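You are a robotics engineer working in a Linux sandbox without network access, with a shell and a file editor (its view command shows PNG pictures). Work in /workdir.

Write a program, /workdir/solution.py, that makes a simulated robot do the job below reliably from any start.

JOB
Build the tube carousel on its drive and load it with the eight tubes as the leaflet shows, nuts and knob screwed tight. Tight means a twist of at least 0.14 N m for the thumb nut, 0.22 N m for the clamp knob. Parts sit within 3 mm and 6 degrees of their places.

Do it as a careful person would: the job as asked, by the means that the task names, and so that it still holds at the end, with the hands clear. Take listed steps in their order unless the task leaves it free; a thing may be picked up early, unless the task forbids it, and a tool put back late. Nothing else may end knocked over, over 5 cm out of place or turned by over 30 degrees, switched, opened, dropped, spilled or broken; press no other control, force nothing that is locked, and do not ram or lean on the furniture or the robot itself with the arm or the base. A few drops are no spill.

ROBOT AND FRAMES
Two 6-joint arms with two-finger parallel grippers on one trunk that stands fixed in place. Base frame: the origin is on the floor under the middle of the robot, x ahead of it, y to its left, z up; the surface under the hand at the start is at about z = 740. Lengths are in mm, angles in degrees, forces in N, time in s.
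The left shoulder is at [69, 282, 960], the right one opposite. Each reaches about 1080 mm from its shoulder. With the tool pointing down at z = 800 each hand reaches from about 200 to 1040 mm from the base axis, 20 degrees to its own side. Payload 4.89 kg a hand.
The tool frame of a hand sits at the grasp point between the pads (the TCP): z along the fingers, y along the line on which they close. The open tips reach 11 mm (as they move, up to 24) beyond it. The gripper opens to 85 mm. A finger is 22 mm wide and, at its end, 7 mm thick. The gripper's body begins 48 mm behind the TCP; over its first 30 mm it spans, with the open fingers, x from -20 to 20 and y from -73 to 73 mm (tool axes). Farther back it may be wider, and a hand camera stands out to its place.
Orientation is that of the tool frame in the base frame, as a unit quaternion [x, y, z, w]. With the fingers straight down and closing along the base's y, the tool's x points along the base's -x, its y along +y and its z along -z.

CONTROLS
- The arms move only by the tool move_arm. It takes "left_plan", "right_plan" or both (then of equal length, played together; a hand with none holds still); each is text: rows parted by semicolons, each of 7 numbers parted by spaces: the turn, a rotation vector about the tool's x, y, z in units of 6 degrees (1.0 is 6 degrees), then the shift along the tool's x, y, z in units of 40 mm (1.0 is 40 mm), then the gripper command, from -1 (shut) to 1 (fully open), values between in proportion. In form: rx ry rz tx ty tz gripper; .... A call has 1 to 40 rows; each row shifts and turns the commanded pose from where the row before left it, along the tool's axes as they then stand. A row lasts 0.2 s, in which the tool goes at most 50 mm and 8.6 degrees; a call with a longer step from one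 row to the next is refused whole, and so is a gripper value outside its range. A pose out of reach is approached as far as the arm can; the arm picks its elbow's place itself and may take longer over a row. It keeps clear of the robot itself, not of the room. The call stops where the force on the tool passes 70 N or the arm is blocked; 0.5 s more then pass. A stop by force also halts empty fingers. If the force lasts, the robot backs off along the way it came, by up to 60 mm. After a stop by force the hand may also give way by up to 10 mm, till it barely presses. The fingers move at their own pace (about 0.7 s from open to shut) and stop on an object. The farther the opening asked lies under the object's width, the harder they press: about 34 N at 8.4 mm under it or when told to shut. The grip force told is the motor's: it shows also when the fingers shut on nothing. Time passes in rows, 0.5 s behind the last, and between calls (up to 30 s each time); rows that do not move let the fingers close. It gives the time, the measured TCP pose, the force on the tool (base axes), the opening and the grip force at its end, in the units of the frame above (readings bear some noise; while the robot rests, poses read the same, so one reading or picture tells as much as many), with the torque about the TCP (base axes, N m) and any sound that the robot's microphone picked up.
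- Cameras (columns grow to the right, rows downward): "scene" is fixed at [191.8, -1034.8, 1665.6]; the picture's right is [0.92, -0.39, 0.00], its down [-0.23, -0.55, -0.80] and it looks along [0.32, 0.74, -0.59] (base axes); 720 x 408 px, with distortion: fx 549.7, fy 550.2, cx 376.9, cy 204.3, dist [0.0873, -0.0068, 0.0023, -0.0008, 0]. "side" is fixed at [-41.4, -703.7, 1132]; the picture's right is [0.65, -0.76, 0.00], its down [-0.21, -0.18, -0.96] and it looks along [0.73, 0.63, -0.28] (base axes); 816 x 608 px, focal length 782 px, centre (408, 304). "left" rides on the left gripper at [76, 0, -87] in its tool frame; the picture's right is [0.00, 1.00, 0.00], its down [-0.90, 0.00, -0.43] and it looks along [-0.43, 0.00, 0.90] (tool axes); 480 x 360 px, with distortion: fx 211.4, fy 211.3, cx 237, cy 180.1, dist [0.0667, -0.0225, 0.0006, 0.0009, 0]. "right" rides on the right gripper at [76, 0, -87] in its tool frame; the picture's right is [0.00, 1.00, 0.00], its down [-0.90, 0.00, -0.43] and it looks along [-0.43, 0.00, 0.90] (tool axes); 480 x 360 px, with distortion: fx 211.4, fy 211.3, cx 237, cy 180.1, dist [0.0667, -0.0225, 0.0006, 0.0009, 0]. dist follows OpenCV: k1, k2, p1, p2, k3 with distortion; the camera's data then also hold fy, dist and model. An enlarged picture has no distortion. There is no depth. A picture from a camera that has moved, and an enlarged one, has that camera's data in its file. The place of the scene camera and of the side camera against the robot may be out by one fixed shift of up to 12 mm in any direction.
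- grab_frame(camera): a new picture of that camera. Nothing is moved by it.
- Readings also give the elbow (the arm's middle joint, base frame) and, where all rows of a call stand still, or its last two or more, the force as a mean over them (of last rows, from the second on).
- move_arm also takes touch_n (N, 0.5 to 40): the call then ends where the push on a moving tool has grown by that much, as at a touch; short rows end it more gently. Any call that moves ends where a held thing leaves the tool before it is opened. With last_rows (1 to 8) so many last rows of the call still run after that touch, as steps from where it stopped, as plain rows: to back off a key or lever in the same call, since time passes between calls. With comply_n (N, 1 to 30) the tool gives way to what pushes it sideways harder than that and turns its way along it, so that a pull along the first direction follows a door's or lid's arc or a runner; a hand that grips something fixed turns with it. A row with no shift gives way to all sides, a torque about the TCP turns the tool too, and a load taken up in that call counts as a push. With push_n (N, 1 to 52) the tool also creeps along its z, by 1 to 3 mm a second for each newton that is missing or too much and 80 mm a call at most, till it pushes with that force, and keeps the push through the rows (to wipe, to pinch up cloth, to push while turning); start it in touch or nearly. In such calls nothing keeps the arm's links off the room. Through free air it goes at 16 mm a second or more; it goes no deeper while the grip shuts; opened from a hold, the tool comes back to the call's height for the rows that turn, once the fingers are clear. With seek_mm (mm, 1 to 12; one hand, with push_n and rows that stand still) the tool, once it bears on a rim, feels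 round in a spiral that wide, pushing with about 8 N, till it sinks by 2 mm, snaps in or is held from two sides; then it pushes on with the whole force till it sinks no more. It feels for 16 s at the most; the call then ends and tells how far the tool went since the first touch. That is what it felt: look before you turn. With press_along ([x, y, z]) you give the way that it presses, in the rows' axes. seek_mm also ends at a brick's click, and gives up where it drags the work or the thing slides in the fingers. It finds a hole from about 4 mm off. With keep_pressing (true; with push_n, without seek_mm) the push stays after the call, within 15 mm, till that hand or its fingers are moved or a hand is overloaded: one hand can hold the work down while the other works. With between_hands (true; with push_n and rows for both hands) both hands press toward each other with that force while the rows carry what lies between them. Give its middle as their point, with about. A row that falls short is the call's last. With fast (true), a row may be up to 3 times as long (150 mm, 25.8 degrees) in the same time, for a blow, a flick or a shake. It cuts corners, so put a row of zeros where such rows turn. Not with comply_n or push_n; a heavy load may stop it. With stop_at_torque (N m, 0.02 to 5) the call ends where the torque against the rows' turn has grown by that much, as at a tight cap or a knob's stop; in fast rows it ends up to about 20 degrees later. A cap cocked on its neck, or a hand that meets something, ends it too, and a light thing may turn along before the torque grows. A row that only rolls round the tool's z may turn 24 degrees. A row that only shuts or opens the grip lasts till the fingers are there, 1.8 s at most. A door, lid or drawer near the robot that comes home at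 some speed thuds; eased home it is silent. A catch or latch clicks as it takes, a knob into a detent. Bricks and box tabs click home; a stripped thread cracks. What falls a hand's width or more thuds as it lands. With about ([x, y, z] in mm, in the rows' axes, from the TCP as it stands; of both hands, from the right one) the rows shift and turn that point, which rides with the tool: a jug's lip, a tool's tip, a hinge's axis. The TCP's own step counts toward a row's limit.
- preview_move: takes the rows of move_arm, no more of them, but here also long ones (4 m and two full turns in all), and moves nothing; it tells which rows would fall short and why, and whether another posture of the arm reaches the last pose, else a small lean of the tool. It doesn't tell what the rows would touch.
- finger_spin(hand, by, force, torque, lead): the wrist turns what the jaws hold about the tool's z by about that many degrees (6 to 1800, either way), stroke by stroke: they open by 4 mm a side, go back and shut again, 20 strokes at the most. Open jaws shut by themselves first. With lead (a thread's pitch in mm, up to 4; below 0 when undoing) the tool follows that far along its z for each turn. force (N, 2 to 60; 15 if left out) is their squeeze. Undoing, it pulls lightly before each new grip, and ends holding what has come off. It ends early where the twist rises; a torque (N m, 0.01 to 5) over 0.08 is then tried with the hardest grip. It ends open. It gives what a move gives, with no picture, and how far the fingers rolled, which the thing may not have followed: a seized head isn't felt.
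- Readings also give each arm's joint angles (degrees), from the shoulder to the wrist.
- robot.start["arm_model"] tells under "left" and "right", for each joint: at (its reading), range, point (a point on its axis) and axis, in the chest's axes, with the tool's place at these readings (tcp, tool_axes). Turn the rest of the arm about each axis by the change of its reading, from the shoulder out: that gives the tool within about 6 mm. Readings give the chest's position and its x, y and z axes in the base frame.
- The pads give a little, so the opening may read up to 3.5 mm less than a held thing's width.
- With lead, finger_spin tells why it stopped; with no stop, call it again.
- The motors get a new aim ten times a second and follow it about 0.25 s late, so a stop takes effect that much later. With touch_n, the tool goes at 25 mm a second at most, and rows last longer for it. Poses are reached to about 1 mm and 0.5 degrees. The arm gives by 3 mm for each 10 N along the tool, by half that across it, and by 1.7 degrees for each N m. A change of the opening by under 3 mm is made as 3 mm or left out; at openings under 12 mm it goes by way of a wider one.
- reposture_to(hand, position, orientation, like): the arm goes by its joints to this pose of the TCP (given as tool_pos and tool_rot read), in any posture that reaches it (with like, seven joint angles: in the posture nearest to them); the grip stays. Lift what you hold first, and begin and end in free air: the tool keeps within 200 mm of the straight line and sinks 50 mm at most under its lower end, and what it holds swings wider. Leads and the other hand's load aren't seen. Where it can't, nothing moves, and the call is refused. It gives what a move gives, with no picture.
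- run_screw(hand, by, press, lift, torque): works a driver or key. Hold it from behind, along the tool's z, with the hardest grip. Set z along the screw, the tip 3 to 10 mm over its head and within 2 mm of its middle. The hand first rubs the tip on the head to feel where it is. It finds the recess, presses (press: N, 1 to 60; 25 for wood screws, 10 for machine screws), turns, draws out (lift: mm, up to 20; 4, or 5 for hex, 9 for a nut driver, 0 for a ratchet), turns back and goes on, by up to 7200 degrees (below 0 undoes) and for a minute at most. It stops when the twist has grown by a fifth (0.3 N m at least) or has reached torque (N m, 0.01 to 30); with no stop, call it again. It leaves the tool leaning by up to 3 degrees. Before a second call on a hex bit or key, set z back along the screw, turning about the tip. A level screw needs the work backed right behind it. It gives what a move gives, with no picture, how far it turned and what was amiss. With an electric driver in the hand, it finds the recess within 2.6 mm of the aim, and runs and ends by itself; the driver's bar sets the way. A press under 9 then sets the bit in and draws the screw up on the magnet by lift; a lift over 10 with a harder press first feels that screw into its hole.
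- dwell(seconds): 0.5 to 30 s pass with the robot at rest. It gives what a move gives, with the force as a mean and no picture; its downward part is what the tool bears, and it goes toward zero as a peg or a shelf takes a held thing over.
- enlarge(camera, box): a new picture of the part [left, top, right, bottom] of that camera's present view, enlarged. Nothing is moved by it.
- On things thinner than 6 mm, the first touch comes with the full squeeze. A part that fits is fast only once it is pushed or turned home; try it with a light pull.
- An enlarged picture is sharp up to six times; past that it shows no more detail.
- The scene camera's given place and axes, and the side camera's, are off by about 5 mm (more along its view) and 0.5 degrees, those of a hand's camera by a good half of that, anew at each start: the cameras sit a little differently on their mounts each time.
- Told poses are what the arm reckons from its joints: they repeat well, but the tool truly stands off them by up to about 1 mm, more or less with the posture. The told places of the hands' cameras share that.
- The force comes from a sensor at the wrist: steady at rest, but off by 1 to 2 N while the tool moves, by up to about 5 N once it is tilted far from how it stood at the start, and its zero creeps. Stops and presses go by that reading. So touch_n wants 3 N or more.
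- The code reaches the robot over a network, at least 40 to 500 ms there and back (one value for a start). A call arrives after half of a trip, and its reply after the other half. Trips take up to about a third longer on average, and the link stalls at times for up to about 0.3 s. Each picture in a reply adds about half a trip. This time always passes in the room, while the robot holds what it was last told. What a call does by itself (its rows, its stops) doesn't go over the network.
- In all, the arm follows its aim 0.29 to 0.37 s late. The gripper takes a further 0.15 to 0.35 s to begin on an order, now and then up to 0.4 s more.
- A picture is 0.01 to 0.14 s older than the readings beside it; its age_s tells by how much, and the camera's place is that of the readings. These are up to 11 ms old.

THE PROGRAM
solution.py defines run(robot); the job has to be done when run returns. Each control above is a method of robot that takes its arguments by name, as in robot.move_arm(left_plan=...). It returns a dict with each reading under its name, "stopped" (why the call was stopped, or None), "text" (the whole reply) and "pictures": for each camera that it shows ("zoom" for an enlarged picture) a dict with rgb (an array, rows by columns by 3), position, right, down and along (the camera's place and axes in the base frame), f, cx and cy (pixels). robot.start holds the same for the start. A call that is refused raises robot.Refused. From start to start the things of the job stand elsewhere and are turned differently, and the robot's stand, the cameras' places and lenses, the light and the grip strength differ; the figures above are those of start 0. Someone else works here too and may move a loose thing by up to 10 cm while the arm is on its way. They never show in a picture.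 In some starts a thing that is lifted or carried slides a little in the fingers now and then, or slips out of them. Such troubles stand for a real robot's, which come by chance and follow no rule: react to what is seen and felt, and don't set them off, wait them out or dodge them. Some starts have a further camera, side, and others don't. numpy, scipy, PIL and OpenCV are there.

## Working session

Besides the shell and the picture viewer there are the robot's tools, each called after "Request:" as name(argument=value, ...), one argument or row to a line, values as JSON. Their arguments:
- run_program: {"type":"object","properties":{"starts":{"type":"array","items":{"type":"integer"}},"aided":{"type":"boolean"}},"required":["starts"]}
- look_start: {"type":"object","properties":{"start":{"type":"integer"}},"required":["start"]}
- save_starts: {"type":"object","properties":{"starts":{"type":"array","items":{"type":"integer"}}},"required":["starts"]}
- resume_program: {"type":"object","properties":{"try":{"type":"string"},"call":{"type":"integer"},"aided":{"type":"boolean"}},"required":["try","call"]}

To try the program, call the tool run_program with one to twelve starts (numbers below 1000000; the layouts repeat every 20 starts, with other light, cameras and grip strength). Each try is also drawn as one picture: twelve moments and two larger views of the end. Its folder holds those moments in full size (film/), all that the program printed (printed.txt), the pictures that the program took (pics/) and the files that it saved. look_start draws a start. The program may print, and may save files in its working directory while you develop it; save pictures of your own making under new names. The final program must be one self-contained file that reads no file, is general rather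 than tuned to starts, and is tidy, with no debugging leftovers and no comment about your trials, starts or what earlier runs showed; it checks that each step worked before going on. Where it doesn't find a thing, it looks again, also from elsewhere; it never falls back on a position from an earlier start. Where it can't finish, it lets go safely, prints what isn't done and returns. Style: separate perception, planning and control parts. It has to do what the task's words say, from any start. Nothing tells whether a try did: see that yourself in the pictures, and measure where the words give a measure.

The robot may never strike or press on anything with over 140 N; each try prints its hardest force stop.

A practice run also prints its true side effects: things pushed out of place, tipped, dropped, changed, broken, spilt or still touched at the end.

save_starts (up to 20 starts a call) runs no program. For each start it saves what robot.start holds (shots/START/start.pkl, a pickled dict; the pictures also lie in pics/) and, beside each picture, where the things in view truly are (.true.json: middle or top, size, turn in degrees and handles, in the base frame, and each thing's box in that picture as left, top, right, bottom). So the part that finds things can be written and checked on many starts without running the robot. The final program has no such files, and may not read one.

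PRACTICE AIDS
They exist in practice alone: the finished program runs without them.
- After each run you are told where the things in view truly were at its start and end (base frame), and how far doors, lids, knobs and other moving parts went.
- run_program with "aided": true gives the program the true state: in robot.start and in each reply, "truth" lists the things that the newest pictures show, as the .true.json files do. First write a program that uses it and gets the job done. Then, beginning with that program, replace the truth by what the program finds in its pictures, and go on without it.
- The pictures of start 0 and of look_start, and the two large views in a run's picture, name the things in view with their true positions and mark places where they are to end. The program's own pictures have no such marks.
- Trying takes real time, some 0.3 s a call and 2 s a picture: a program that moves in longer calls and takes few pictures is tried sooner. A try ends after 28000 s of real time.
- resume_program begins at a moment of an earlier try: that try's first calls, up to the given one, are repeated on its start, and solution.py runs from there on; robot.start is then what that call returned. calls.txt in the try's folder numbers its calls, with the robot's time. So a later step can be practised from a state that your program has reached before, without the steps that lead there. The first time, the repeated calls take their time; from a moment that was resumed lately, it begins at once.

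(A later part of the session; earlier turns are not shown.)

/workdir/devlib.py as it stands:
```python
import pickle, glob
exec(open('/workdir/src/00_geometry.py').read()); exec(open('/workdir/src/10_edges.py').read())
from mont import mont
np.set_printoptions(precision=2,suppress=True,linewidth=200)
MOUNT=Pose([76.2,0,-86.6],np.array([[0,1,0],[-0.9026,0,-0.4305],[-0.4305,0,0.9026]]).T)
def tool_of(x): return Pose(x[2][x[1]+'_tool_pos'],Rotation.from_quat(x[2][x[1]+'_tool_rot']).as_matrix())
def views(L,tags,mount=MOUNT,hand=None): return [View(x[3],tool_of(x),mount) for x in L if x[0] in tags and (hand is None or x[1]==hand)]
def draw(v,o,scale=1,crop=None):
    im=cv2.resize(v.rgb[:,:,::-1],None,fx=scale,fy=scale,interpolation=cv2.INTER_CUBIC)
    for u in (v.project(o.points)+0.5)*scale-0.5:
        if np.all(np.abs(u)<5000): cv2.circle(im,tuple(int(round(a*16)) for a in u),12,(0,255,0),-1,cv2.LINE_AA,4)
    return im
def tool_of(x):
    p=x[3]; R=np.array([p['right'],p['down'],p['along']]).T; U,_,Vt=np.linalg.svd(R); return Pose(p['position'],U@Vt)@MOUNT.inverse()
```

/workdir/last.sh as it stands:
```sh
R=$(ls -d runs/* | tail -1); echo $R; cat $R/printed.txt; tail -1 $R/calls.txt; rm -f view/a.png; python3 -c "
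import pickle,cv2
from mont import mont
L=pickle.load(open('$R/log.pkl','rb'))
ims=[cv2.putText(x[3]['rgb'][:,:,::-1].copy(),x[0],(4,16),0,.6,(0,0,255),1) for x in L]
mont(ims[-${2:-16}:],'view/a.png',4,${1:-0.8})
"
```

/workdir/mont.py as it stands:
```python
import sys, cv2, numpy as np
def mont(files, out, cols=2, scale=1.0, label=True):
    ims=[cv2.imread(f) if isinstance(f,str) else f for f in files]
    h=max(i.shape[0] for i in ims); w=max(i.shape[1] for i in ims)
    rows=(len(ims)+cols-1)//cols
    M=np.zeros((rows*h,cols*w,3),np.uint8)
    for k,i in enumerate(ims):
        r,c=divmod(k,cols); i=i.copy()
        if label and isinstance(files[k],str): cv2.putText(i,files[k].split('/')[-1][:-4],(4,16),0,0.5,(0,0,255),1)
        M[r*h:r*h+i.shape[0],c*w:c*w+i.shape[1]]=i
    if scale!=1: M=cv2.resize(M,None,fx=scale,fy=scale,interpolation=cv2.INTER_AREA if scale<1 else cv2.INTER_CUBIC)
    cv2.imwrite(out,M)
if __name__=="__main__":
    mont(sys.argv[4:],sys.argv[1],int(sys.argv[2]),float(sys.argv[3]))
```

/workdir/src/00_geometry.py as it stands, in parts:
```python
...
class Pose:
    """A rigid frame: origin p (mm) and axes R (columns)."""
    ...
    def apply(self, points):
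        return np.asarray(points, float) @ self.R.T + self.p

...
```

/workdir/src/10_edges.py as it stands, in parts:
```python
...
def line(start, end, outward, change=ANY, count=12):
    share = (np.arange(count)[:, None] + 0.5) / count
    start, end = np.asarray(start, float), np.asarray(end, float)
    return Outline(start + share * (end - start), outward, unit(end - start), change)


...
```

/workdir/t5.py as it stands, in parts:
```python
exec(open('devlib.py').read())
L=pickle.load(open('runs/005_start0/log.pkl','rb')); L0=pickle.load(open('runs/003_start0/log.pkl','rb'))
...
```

```bash
cd /workdir; sh last.sh | tail -1; python3 - <<'EOF'
exec(open('devlib.py').read())
import glob
R=sorted(glob.glob('runs/*'))[-1]; ims=[]
for tag,ax in (('open',1),('w22',1),('profile',0)):
    p,pos,q=pickle.load(open(f'{R}/{tag}.pkl','rb')); T=Pose(pos,Rotation.from_quat(q).as_matrix())
    a,z=np.meshgrid(np.arange(-120,120,.5),np.arange(-310,40,.5)); P=np.zeros(a.shape+(3,)); P[...,ax]=a; P[...,2]=z
    d=T.apply(P)-p['position']; w=d@p['along']
    im=cv2.remap(p['rgb'][:,:,::-1],((d@p['right'])/w*p['f']+p['cx']).astype('f4'),((d@p['down'])/w*p['f']+p['cy']).astype('f4'),cv2.INTER_LINEAR)
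    im=(255*(im/255.)**.6).astype('u1')
    for v in range(-120,120,20): cv2.line(im,((v+120)*2,0),((v+120)*2,700),(0,255,0) if v else (0,0,255),1); cv2.putText(im,str(v),((v+120)*2,695),0,.35,(255,0,0),1)
    for v in range(-300,40,20): cv2.line(im,(0,(v+310)*2),(480,(v+310)*2),(0,255,0) if v else (0,0,255),1); cv2.putText(im,str(v),(0,(v+310)*2),0,.4,(255,0,0),1)
    ims.append(im)
mont(ims,'view/b.png',3,1)
EOF
```

```text
143 165.2 s enlarge
```

View /workdir/view/a.png

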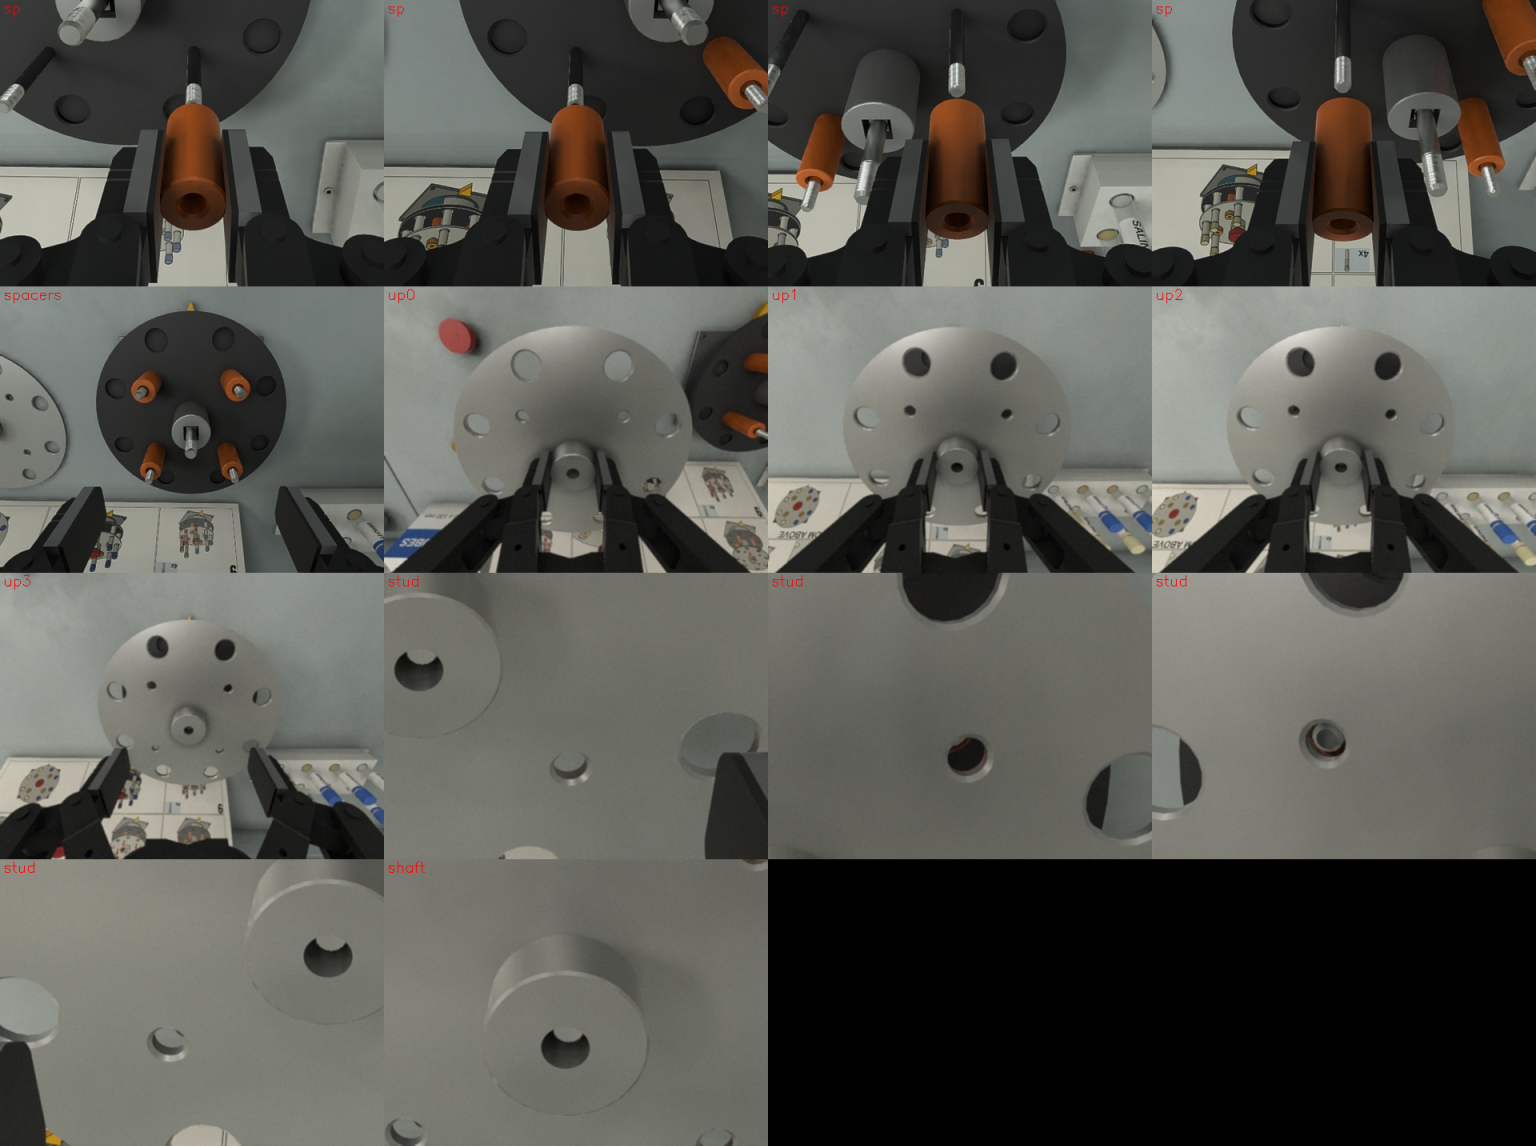

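View /workdir/view/b.png

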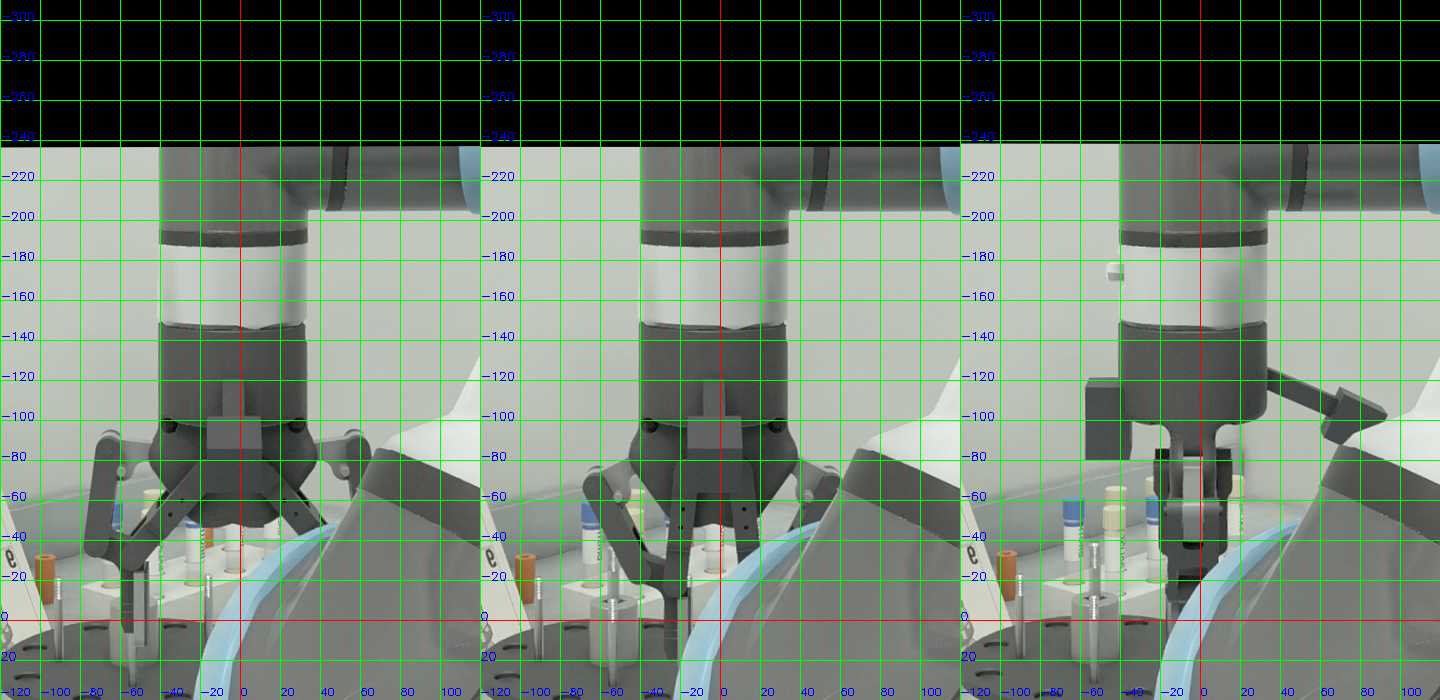

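```bash
cd /workdir && ls && cat src/00_geometry.py src/10_edges.py
```

```text
cal0.pkl
devlib.py
exp.py
explib.py
explib2.py
geo.py
last.sh
mkexp.sh
mont.py
pics
runs
shots
solution.py
src
start0
t2.py
t3.py
t4.py
t5.py
t_col.py
t_geo.py
view
import numpy as np
import cv2
from scipy.spatial.transform import Rotation

X, Y, Z = np.eye(3)


def unit(v):
    v = np.asarray(v, float)
    return v / np.maximum(np.linalg.norm(v, axis=-1, keepdims=True), 1e-9)


def turn(axis, degrees):
    return Rotation.from_rotvec(np.radians(degrees) * np.asarray(axis, float)).as_matrix()


def heading(degrees):
    a = np.radians(degrees)
    return np.stack([np.cos(a), np.sin(a), np.zeros_like(a)], -1)


def bearing(v):
    return float(np.degrees(np.arctan2(v[1], v[0])))


def wrap(degrees, period=360.0):
    return (degrees + period / 2) % period - period / 2


def angle_between(a, b):
    return float(np.degrees(np.arccos(np.clip(unit(a) @ unit(b), -1, 1))))


def flat_distance(a, b):
    return float(np.hypot(a[0] - b[0], a[1] - b[1]))


def at_height(p, z):
    return np.array([p[0], p[1], z], float)


class Pose:
    """A rigid frame: origin p (mm) and axes R (columns)."""

    def __init__(self, p=(0, 0, 0), R=None):
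        self.p = np.array(p, float)
        self.R = np.eye(3) if R is None else np.array(R, float)

    def __matmul__(self, other):
        return Pose(self.p + self.R @ other.p, self.R @ other.R)

    def inverse(self):
        return Pose(-self.R.T @ self.p, self.R.T)

    def apply(self, points):
        return np.asarray(points, float) @ self.R.T + self.p

    def local(self, points):
        return (np.asarray(points, float) - self.p) @ self.R

    def shifted(self, by):
        return Pose(self.p + by, self.R)

    def nudged(self, step):
        """Shifted by step[:3] (mm) and turned by step[3:] (degrees) in its own axes."""
        return self @ Pose(step[:3], Rotation.from_rotvec(np.radians(step[3:6])).as_matrix())

    def turn_to(self, other):
        return Rotation.from_matrix(self.R.T @ other.R).as_rotvec(degrees=True)

    def toward(self, other, share):
        return Pose(self.p + share * (other.p - self.p), self.R @ turn(self.turn_to(other), share))

    @property
    def yaw(self):
        return bearing(self.R[:, 0])


def upright(x, y, z, yaw=0.0):
    return Pose((x, y, z), turn(Z, yaw))


def pointing_down(yaw=0.0):
    """Tool axes with the fingers down; at yaw 0 the camera is on the robot's side and looks ahead."""
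    return turn(Z, yaw) @ np.diag([-1.0, 1.0, -1.0])


# ======================================================================================
# PERCEPTION: pictures, and fitting models of known shape to their edges
# ======================================================================================

ANY = np.zeros(3)                       # colour changes expected when stepping outward over an edge
BRIGHTER = unit([1, 1, 1])
DARKER = -BRIGHTER


class View:
    """An undistorted picture from a hand camera, with the tool pose at which it was taken."""

    def __init__(self, picture, tool, mount, white=(1, 1, 1)):
        self.rgb = np.asarray(picture["rgb"])
        self.f = float(picture["f"])
        self.centre = np.array([picture["cx"], picture["cy"]], float) - 0.5
        self.tool = tool
        self.camera = tool @ mount
        self.size = np.array(self.rgb.shape[1::-1])
        self.colour = self.rgb.astype(np.float32) / np.asarray(white, np.float32)
        self.smooth = cv2.GaussianBlur(self.colour, (0, 0), 0.9)
        self.grad = [cv2.Sobel(self.smooth, cv2.CV_32F, *d, ksize=3) / 8 for d in ((1, 0), (0, 1))]
        power = (self.grad[0] ** 2 + self.grad[1] ** 2).sum(2)
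        self.noise = max(float(np.sqrt(np.median(power))), 0.003 * float(np.median(self.colour)))

    def project(self, points, camera=None):
        q = (camera or self.camera).local(points)
        return q[..., :2] / np.maximum(q[..., 2:], 1.0) * self.f + self.centre

    def pixel_size(self, points):
        return self.camera.local(points)[..., 2] / self.f

    def ray(self, pixels):
        q = (np.asarray(pixels, float) - self.centre) / self.f
        return np.concatenate([q, np.ones_like(q[..., :1])], -1) @ self.camera.R.T

    def on_level(self, pixels, z):
        ray = self.ray(pixels)
        return self.camera.p + ray * (z - self.camera.p[2]) / np.minimum(ray[..., 2:], -1e-3)

    def contains(self, pixels, margin=2):
        return np.all((pixels >= margin) & (pixels <= self.size - 1 - margin), -1)

    def sample(self, image, pixels):
        flat = np.asarray(pixels, np.float32).reshape(-1, 2)
        padded = np.zeros((-(-len(flat) // 1024) * 1024, 2), np.float32)
        padded[:len(flat)] = flat
        values = cv2.remap(image, padded.reshape(-1, 1024, 2), None, cv2.INTER_LINEAR,
                           borderMode=cv2.BORDER_REPLICATE)
        return values.reshape(len(padded), -1)[:len(flat)].reshape(np.shape(pixels)[:-1] + image.shape[2:])


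class Outline:
    """Points on a model's edges, each with its outward and its running direction and its colour change."""

    def __init__(self, points, outward, along, change):
        self.points = np.asarray(points, float)
        self.outward, self.along, self.change = (
            np.broadcast_to(np.asarray(v, float), self.points.shape) for v in (outward, along, change))

    def placed(self, pose):
        return Outline(pose.apply(self.points), self.outward @ pose.R.T, self.along @ pose.R.T, self.change)

    def only(self, keep):
        return Outline(self.points[keep], self.outward[keep], self.along[keep], self.change[keep])


def joined(outlines):
    return Outline(*(np.concatenate([getattr(o, name) for o in outlines])
                     for name in ("points", "outward", "along", "change")))


def circle(centre, radius, change=ANY, count=40, middle=0.0, span=360.0):
    angles = middle + span * ((np.arange(count) + 0.5) / count - 0.5)
    return Outline(np.asarray(centre) + radius * heading(angles), heading(angles), heading(angles + 90), change)


def line(start, end, outward, change=ANY, count=12):
    share = (np.arange(count)[:, None] + 0.5) / count
    start, end = np.asarray(start, float), np.asarray(end, float)
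    return Outline(start + share * (end - start), outward, unit(end - start), change)


def flanks(eye, centre, radius, low, high, change=ANY, count=10):
    """The two lines that bound an upright cylinder as it is seen from the point eye."""
    to_eye = np.asarray(eye)[:2] - np.asarray(centre)[:2]
    spread = np.degrees(np.arccos(min(radius / max(np.linalg.norm(to_eye), 1e-6), 1.0)))
    sides = [heading(bearing(to_eye) + s * spread) for s in (-1, 1)]
    return joined([line(at_height(centre, low) + radius * s, at_height(centre, high) + radius * s, s, change, count)
                   for s in sides])


def image_normals(view, outline):
    """Pixels of the outline, and the unit normals there that point outward in the picture."""
    pixels = view.project(outline.points)
    run = unit(view.project(outline.points + 0.1 * outline.along) - pixels)
    normal = np.stack([run[:, 1], -run[:, 0]], 1)
    out = view.project(outline.points + 0.1 * outline.outward) - pixels
    return pixels, normal * np.where((normal * out).sum(1) < 0, -1, 1)[:, None]


def edge_response(slope, change):
    """How strongly colour slopes show the expected change; where none is expected any change counts."""
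    return np.where(np.any(change != 0, -1), (slope * change).sum(-1), np.linalg.norm(slope, axis=-1))


def agreement(view, outline, shifts):
    """For each shift of the outline, how well the picture's edges run along it (about 0 to 1)."""
    _, normal = image_normals(view, outline)
    pixels = view.project(outline.points + np.asarray(shifts, float)[:, None])
    gx, gy = (view.sample(g, pixels) for g in view.grad)
    across = edge_response(gx * normal[:, :1] + gy * normal[:, 1:], outline.change)
    lengthwise = ((gx * normal[:, 1:] - gy * normal[:, :1]) ** 2).sum(-1)
    power = (gx ** 2 + gy ** 2).sum(-1) + (4 * view.noise) ** 2
    return (view.contains(pixels) * (across * np.abs(across) - lengthwise) / power).mean(1)


def best_shift(view, outline, reach, step, axes=(X, Y)):
    """The shift within reach at which the outline agrees best with the picture, and that agreement."""
    ticks = np.arange(-reach, reach + step / 2, step)
    shifts = (ticks[:, None, None] * axes[0] + ticks[None, :, None] * axes[1]).reshape(-1, 3)
    scores = agreement(view, outline, shifts)
    return shifts[np.argmax(scores)], float(scores.max())


def find_edges(view, outline, reach):
    """For each point the pixel of the best edge within reach (mm), its normal, and whether there is one."""
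    pixels, normal = image_normals(view, outline)
    span = np.maximum(reach / view.pixel_size(outline.points), 2.0)
    ticks = np.linspace(-1, 1, 33)
    probes = pixels[:, None] + (span[:, None] * ticks)[..., None] * normal[:, None]
    gx, gy = (view.sample(g, probes) for g in view.grad)
    nx, ny = normal[:, None, :1], normal[:, None, 1:]
    response = edge_response(gx * nx + gy * ny, outline.change[:, None])
    lengthwise = np.linalg.norm(gx * ny - gy * nx, axis=-1)
    mid = response[:, 1:-1]
    peak = (mid >= response[:, :-2]) & (mid > response[:, 2:]) & (mid > 2.5 * view.noise)
    peak &= lengthwise[:, 1:-1] < 0.7 * mid
    merit = peak * np.sqrt(np.maximum(mid, 0)) * np.exp(-ticks[1:-1] ** 2)
    rows, best = np.arange(len(pixels)), merit.argmax(1) + 1
    before, at, after = (response[rows, best + k] for k in (-1, 0, 1))
    vertex = np.clip(0.5 * (before - after) / np.minimum(before - 2 * at + after, -1e-9), -1, 1)
    found = pixels + normal * (span * (ticks[best] + vertex * (ticks[1] - ticks[0])))[:, None]
    return found, normal, (merit.max(1) > 0) & view.contains(found, 3)


def fit_edges(views, model, start, reaches, firmness=0.0, mount=None):
    """Adjusts the parameters of model(parameters, view) until it lies on the edges in the views.

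    firmness ties each parameter to its start; mount(parameters), if given, is the camera's place on the
    tool. Returns the parameters and the share of the outline that has an edge within the last reach.
    """
    start = np.array(start, float)
    params, tie = start.copy(), np.diag(np.broadcast_to(firmness, start.shape).astype(float))
    for reach in reaches:
        seen = []
        for view in views:
            if mount:
                view.camera = view.tool @ mount(params)
            outline = model(params, view)
            seen.append((view, *find_edges(view, outline, reach), view.pixel_size(outline.points)))

        def misses(p):
            return np.concatenate([
                (scale * ((view.project(model(p, view).points, mount and view.tool @ mount(p)) - found)
                          * normal).sum(1))[valid] for view, found, normal, valid, scale in seen])

        miss = misses(params)
        if len(miss) < 2 * len(params) + 4:
            return params, 0.0
        slope = np.stack([(misses(params + 0.01 * e) - miss) / 0.01 for e in np.eye(len(params))], 1)
        step = np.zeros(len(params))
        for width in reach * np.array([1, 0.6, 0.35, 0.25, 0.25]):
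            weight = 1 / (1 + ((miss + slope @ step) / width) ** 2) ** 2
            normal_matrix = slope.T @ (weight[:, None] * slope) + tie ** 2 + 1e-6 * np.eye(len(params))
            step = -np.linalg.solve(normal_matrix, slope.T @ (weight * miss) + tie ** 2 @ (params - start))
        params = params + step
    total = sum(len(valid) for _, _, _, valid, _ in seen)
    return params, float((np.abs(misses(params)) < 0.6 * reaches[-1]).sum() / total)
```

```bash
cd /workdir && cat devlib.py explib2.py exp.py mkexp.sh last.sh mont.py; ls runs runs/008_start0; tail -30 runs/008_start0/calls.txt
```

```text
import pickle, glob
exec(open('/workdir/src/00_geometry.py').read()); exec(open('/workdir/src/10_edges.py').read())
from mont import mont
np.set_printoptions(precision=2,suppress=True,linewidth=200)
MOUNT=Pose([76.2,0,-86.6],np.array([[0,1,0],[-0.9026,0,-0.4305],[-0.4305,0,0.9026]]).T)
def tool_of(x): return Pose(x[2][x[1]+'_tool_pos'],Rotation.from_quat(x[2][x[1]+'_tool_rot']).as_matrix())
def views(L,tags,mount=MOUNT,hand=None): return [View(x[3],tool_of(x),mount) for x in L if x[0] in tags and (hand is None or x[1]==hand)]
def draw(v,o,scale=1,crop=None):
    im=cv2.resize(v.rgb[:,:,::-1],None,fx=scale,fy=scale,interpolation=cv2.INTER_CUBIC)
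    for u in (v.project(o.points)+0.5)*scale-0.5:
        if np.all(np.abs(u)<5000): cv2.circle(im,tuple(int(round(a*16)) for a in u),12,(0,255,0),-1,cv2.LINE_AA,4)
    return im
def tool_of(x):
    p=x[3]; R=np.array([p['right'],p['down'],p['along']]).T; U,_,Vt=np.linalg.svd(R); return Pose(p['position'],U@Vt)@MOUNT.inverse()
import pickle, time
np.set_printoptions(precision=2,suppress=True,linewidth=200)
MOUNT=Pose([76.2,0,-86.6],np.array([[0,1,0],[-0.9026,0,-0.4305],[-0.4305,0,0.9026]]).T)
MOUNT.R=Rotation.from_matrix(MOUNT.R).as_matrix()
CAL={'left':MOUNT.nudged([.66,-1.07,1.1,.16,.12,.18]),'right':MOUNT.nudged([1.49,-1.14,-1.,0.2,0.19,0.06])}
def told(p):
    return Pose(p['position'],Rotation.from_matrix(np.array([p['right'],p['down'],p['along']]).T).as_matrix())@MOUNT.inverse()
class B:
    def __init__(s,robot): s.r=robot; s.last=robot.start; s.log=[]; s.g={h:s.last[h+'_width']/42.5-1 if s.last[h+'_finger_force']<5 else -1 for h in('left','right')}; s.fix={}; s.g={h:min(1,g) for h,g in s.g.items()}
    def reading(s,h): return Pose(s.last[h+'_tool_pos'], Rotation.from_quat(s.last[h+'_tool_rot']).as_matrix())
    def pose(s,h): return s.fix.get(h) or s.reading(h)
    def go(s,h,T,g=None,step=40,tail=0,**kw):
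        if g is not None: s.g[h]=g
        P=s.pose(h); rv=P.turn_to(T)
        n=int(max(1,np.ceil(np.linalg.norm(T.p-P.p)/step),np.ceil(np.linalg.norm(rv)/8)))
        rows=[' '.join('%.5f'%v for v in [*(rv/n/6),*(P.toward(T,i/n).R.T@(T.p-P.p)/n/40),s.g[h]]) for i in range(n)]+['0 0 0 0 0 0 %.4f'%s.g[h]]*tail
        s.last=s.r.move_arm(**{h+'_plan':';'.join(rows)},**kw); s.fix.pop(h,None)
        return s.last
    def still(s,h,g=None,n=1,**kw):
        if g is not None: s.g[h]=g
        s.last=s.r.move_arm(**{h+'_plan':';'.join(['0 0 0 0 0 0 %.4f'%s.g[h]]*n)},**kw); s.fix.pop(h,None)
    def rep(s,h,tag):
        r=s.last; known=('tool_pos','tool_rot','force','ft_torque','width','joint','elbow','chest','clock')
        print(tag,r['clock'],'p',r[h+'_tool_pos'],'yaw %.1f'%wrap(s.reading(h).yaw-180),'F',r[h+'_force'],'T',r[h+'_ft_torque'],'w',r[h+'_width'],r[h+'_finger_force'],r['stopped'],[l for l in r['text'].split('\n') if not any(k in l.split(':')[0] for k in known)])
    def zoom(s,h,P,mag,tag):
        q=(s.pose(h)@MOUNT).local(P)
        u=237+211.4*q[0]/q[2]; v=180+211.4*q[1]/q[2]
        w=240/mag; hh=180/mag
        u=np.clip(u,w,480-w); v=np.clip(v,hh,360-hh)
        r=s.r.enlarge(camera=h,box=[int(u-w),int(v-hh),int(u+w),int(v+hh)]); p=dict(r['pictures']['zoom'])
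        s.log.append((tag,h,{k:v for k,v in s.last.items() if k not in('pictures',)},p))
        s.fix[h]=told(p)
        return View(p,told(p),CAL[h])
    def exact(s,h,T,**kw):
        s.go(h,T,**kw); s.zoom(h,T.p+T.R[:,2]*20,3,'fix'); s.log.pop()
    def save(s): pickle.dump(s.log,open('log.pkl','wb'))
def G(w): return w/42.5-1
def dn(x,y,z,yaw=0): return Pose([x,y,z],pointing_down(yaw))
def run(robot):
    b=B(robot); h='left'; D=np.array([664.3,-9.7,0])
    def side(P,tag):
        c=robot.grab_frame(camera='side')['pictures']['side']; d=np.array(P)-c['position']
        u=c['cx']+c['f']*(d@c['right'])/(d@c['along']); v=c['cy']+c['f']*(d@c['down'])/(d@c['along'])
        r=robot.enlarge(camera='side',box=[int(u-200),int(v-150),int(u+200),int(v+150)])
        pickle.dump((dict(r['pictures']['zoom']),b.last[h+'_tool_pos'],b.last[h+'_tool_rot']),open(tag+'.pkl','wb'))
    try:
        b.still(h,G(44)); b.go(h,dn(*D[:2],930))
        b.go('right',dn(300,-600,1000))
        b.go(h,dn(450,-150,900,48),g=1); side([450,-150,1000],'open')
        b.still(h,G(22)); side([450,-150,1000],'w22')
        b.go(h,dn(450,-150,900,-42)); side([450,-150,1000],'profile')
        b.go(h,dn(500,100,950))
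        for k,(P,tilt) in enumerate([((712,436.3),0),((764,434),0),((931,347),15),((946,157),20)]):
            R=pointing_down(0)@turn(Y,-tilt); tip=lambda x,y,z: Pose(np.array([x,y,z])-R@[0,0,14],R)
            b.go(h,tip(*P,900),g=G(34)); b.exact(h,tip(*P,810),tail=2); b.exact(h,tip(*P,768),step=20,tail=2); b.still(h,G(14)); b.rep(h,'grip')
            b.go(h,tip(*P,930)); S=D+50*heading(45+90*(3-k) if k<2 else 45+90*(k-2+0)*1)
            S=D+50*heading([45,315,135,225][k])
            b.exact(h,tip(*S[:2],915),tail=2); b.exact(h,tip(*S[:2],892),tail=2); print(b.pose(h).p-tip(*S[:2],892).p)
            b.zoom(h,[*S[:2],880],2.5,'sp')
            b.go(h,tip(*S[:2],818),touch_n=5); b.rep(h,'down'); b.still(h,G(30)); b.go(h,tip(*S[:2],930))
        b.go(h,dn(*D[:2],930),g=1,tail=2); b.zoom(h,[*D[:2],830],1.4,'spacers')
        b.go(h,dn(500,350,1000)); h='right'; P=(692.6,-253.2)
        b.go(h,dn(*P,900),g=G(50)); b.exact(h,dn(*P,800),tail=2); b.exact(h,dn(*P,770),tail=2); b.still(h,-1); b.rep(h,'grip')
        b.go(h,dn(*P,925)); b.rep(h,'lift'); b.zoom(h,[*P,900],1,'up0')
        b.exact(h,dn(*D[:2],925),tail=2); b.exact(h,dn(*D[:2],908),tail=2); print(b.pose(h).p); b.zoom(h,[*D[:2],880],1,'up1')
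        b.go(h,dn(*D[:2],860),touch_n=8); b.rep(h,'down'); b.zoom(h,[*D[:2],850],1,'up2')
        b.still(h,G(44)); b.go(h,dn(*D[:2],930),tail=2); b.still(h,1); b.zoom(h,[*D[:2],840],1,'up3')
        for k in range(4): b.zoom(h,D+50*heading(45+90*k)+Z*846,5,'stud')
        b.zoom(h,D+Z*865,5,'shaft')
    finally: b.save()
cat src/00_geometry.py src/10_edges.py explib2.py exp.py > solution.py
R=$(ls -d runs/* | tail -1); echo $R; cat $R/printed.txt; tail -1 $R/calls.txt; rm -f view/a.png; python3 -c "
import pickle,cv2
from mont import mont
L=pickle.load(open('$R/log.pkl','rb'))
ims=[cv2.putText(x[3]['rgb'][:,:,::-1].copy(),x[0],(4,16),0,.6,(0,0,255),1) for x in L]
mont(ims[-${2:-16}:],'view/a.png',4,${1:-0.8})
"
import sys, cv2, numpy as np
def mont(files, out, cols=2, scale=1.0, label=True):
    ims=[cv2.imread(f) if isinstance(f,str) else f for f in files]
    h=max(i.shape[0] for i in ims); w=max(i.shape[1] for i in ims)
    rows=(len(ims)+cols-1)//cols
    M=np.zeros((rows*h,cols*w,3),np.uint8)
    for k,i in enumerate(ims):
        r,c=divmod(k,cols); i=i.copy()
        if label and isinstance(files[k],str): cv2.putText(i,files[k].split('/')[-1][:-4],(4,16),0,0.5,(0,0,255),1)
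        M[r*h:r*h+i.shape[0],c*w:c*w+i.shape[1]]=i
    if scale!=1: M=cv2.resize(M,None,fx=scale,fy=scale,interpolation=cv2.INTER_AREA if scale<1 else cv2.INTER_CUBIC)
    cv2.imwrite(out,M)
if __name__=="__main__":
    mont(sys.argv[4:],sys.argv[1],int(sys.argv[2]),float(sys.argv[3]))
runs:
002_start0
003_start0
004_start1
004_start8
005_start0
006_start0
007_start0
008_start0

runs/008_start0:
calls.txt
film
film.png
log.pkl
open.pkl
pics
printed.txt
profile.pkl
solution.py
w22.pkl
114 136.7 s move_arm
115 138.0 s move_arm
116 139.3 s move_arm
117 141.7 s move_arm
118 141.7 s enlarge
119 144.7 s move_arm
120 148.3 s move_arm
121 150.0 s move_arm
122 150.1 s enlarge
123 151.4 s move_arm
124 151.5 s enlarge
125 153.0 s move_arm
126 154.5 s move_arm
127 154.6 s enlarge
128 157.1 s move_arm
129 157.2 s enlarge
130 158.5 s move_arm
131 158.6 s enlarge
132 158.7 s enlarge
133 160.4 s move_arm
134 160.5 s enlarge
135 161.8 s move_arm
136 163.1 s move_arm
137 164.6 s move_arm
138 164.7 s enlarge
139 164.8 s enlarge
140 164.9 s enlarge
141 165.0 s enlarge
142 165.1 s enlarge
143 165.2 s enlarge
```

View /workdir/start0/pics/000_scene.png

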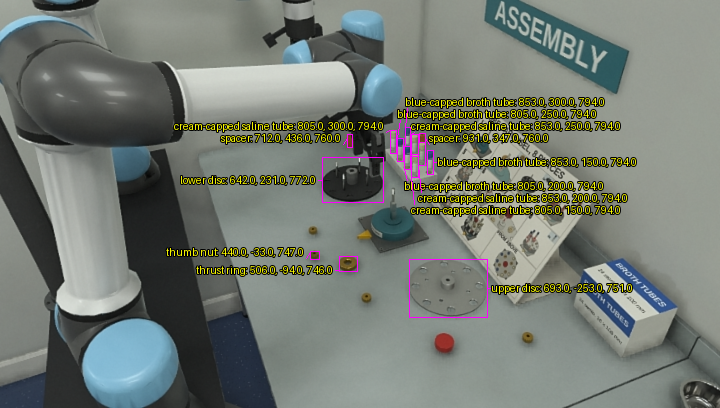

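```bash
cd /workdir && cat runs/008_start0/printed.txt; python3 -c "
import pickle,cv2
from mont import mont
L=pickle.load(open('runs/008_start0/log.pkl','rb'))
ims=[cv2.putText(x[3]['rgb'][:,:,::-1].copy(),x[0],(4,16),0,.6,(0,0,255),1) for x in L]
mont(ims[-10:-1],'view/a.png',3,1)
"
```

```text
grip 62.9 p [711.5, 435.7, 781.6] yaw 0.0 F [-0.2, 0.2, 0.2] T [-0.04, -0.05, -0.01] w 18.0 19.0 None []
[-0.36  0.75  0.05]
down 73.2 p [699.9, 25.4, 837.7] yaw 0.0 F [-0.5, 0.5, 0.8] T [-0.1, -0.05, 0.02] w 18.0 18.8 stopped in row 2 (left hand): the force on the tool changed by as much as was asked; the commanded pose now lies on the row's line, as far along as the tool got ["stopped in row 2 (left hand): the force on the tool changed by as much as was asked; the commanded pose now lies on the row's line, as far along as the tool got"]
grip 84.1 p [763.6, 433.4, 782.2] yaw 0.0 F [-0.3, 0.0, 0.0] T [-0.02, -0.02, 0.01] w 17.6 19.1 None []
[ 0.31  0.98 -0.08]
down 94.8 p [699.4, -46.3, 838.1] yaw 0.0 F [-0.6, 1.0, 0.8] T [-0.07, -0.04, 0.01] w 17.6 19.3 stopped in row 2 (left hand): the force on the tool changed by as much as was asked; the commanded pose now lies on the row's line, as far along as the tool got ["stopped in row 2 (left hand): the force on the tool changed by as much as was asked; the commanded pose now lies on the row's line, as far along as the tool got"]
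grip 105.8 p [926.9, 346.8, 781.6] yaw 0.2 F [0.2, 0.7, -0.6] T [-0.09, 0.0, -0.04] w 17.6 18.3 None []
[ 0.07 -0.11  0.67]
down 116.3 p [625.2, 25.3, 837.4] yaw -0.3 F [0.4, 0.2, 1.2] T [-0.02, 0.02, -0.05] w 17.6 18.6 stopped in row 2 (left hand): the force on the tool changed by as much as was asked; the commanded pose now lies on the row's line, as far along as the tool got ["stopped in row 2 (left hand): the force on the tool changed by as much as was asked; the commanded pose now lies on the row's line, as far along as the tool got"]
grip 126.5 p [941.2, 156.6, 781.2] yaw 0.1 F [-0.3, 0.2, -0.7] T [-0.02, -0.07, -0.01] w 17.2 19.8 None []
[-0.08  0.36  0.14]
down 136.7 p [624.4, -45.8, 837.2] yaw -0.1 F [0.0, 0.2, 0.0] T [-0.06, -0.1, -0.05] w 16.8 18.8 stopped in row 2 (left hand): the force on the tool changed by as much as was asked; the commanded pose now lies on the row's line, as far along as the tool got ["stopped in row 2 (left hand): the force on the tool changed by as much as was asked; the commanded pose now lies on the row's line, as far along as the tool got"]
grip 153.0 p [693.3, -253.9, 769.9] yaw 0.1 F [0.0, 0.7, 0.2] T [-0.14, -0.06, 0.0] w 32.0 33.5 None []
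lift 154.5 p [692.8, -253.1, 925.3] yaw 0.0 F [-0.2, -0.1, -2.5] T [0.0, 0.0, -0.03] w 32.0 34.2 None []
[664.53 -10.35 908.12]
down 160.4 p [665.6, -10.4, 893.5] yaw 0.0 F [-0.6, -0.1, -1.2] T [0.01, -0.03, 0.0] w 32.0 34.4 stopped in row 2 (right hand): the force on the tool changed by as much as was asked; the commanded pose now lies on the row's line, as far along as the tool got ["stopped in row 2 (right hand): the force on the tool changed by as much as was asked; the commanded pose now lies on the row's line, as far along as the tool got"]
```

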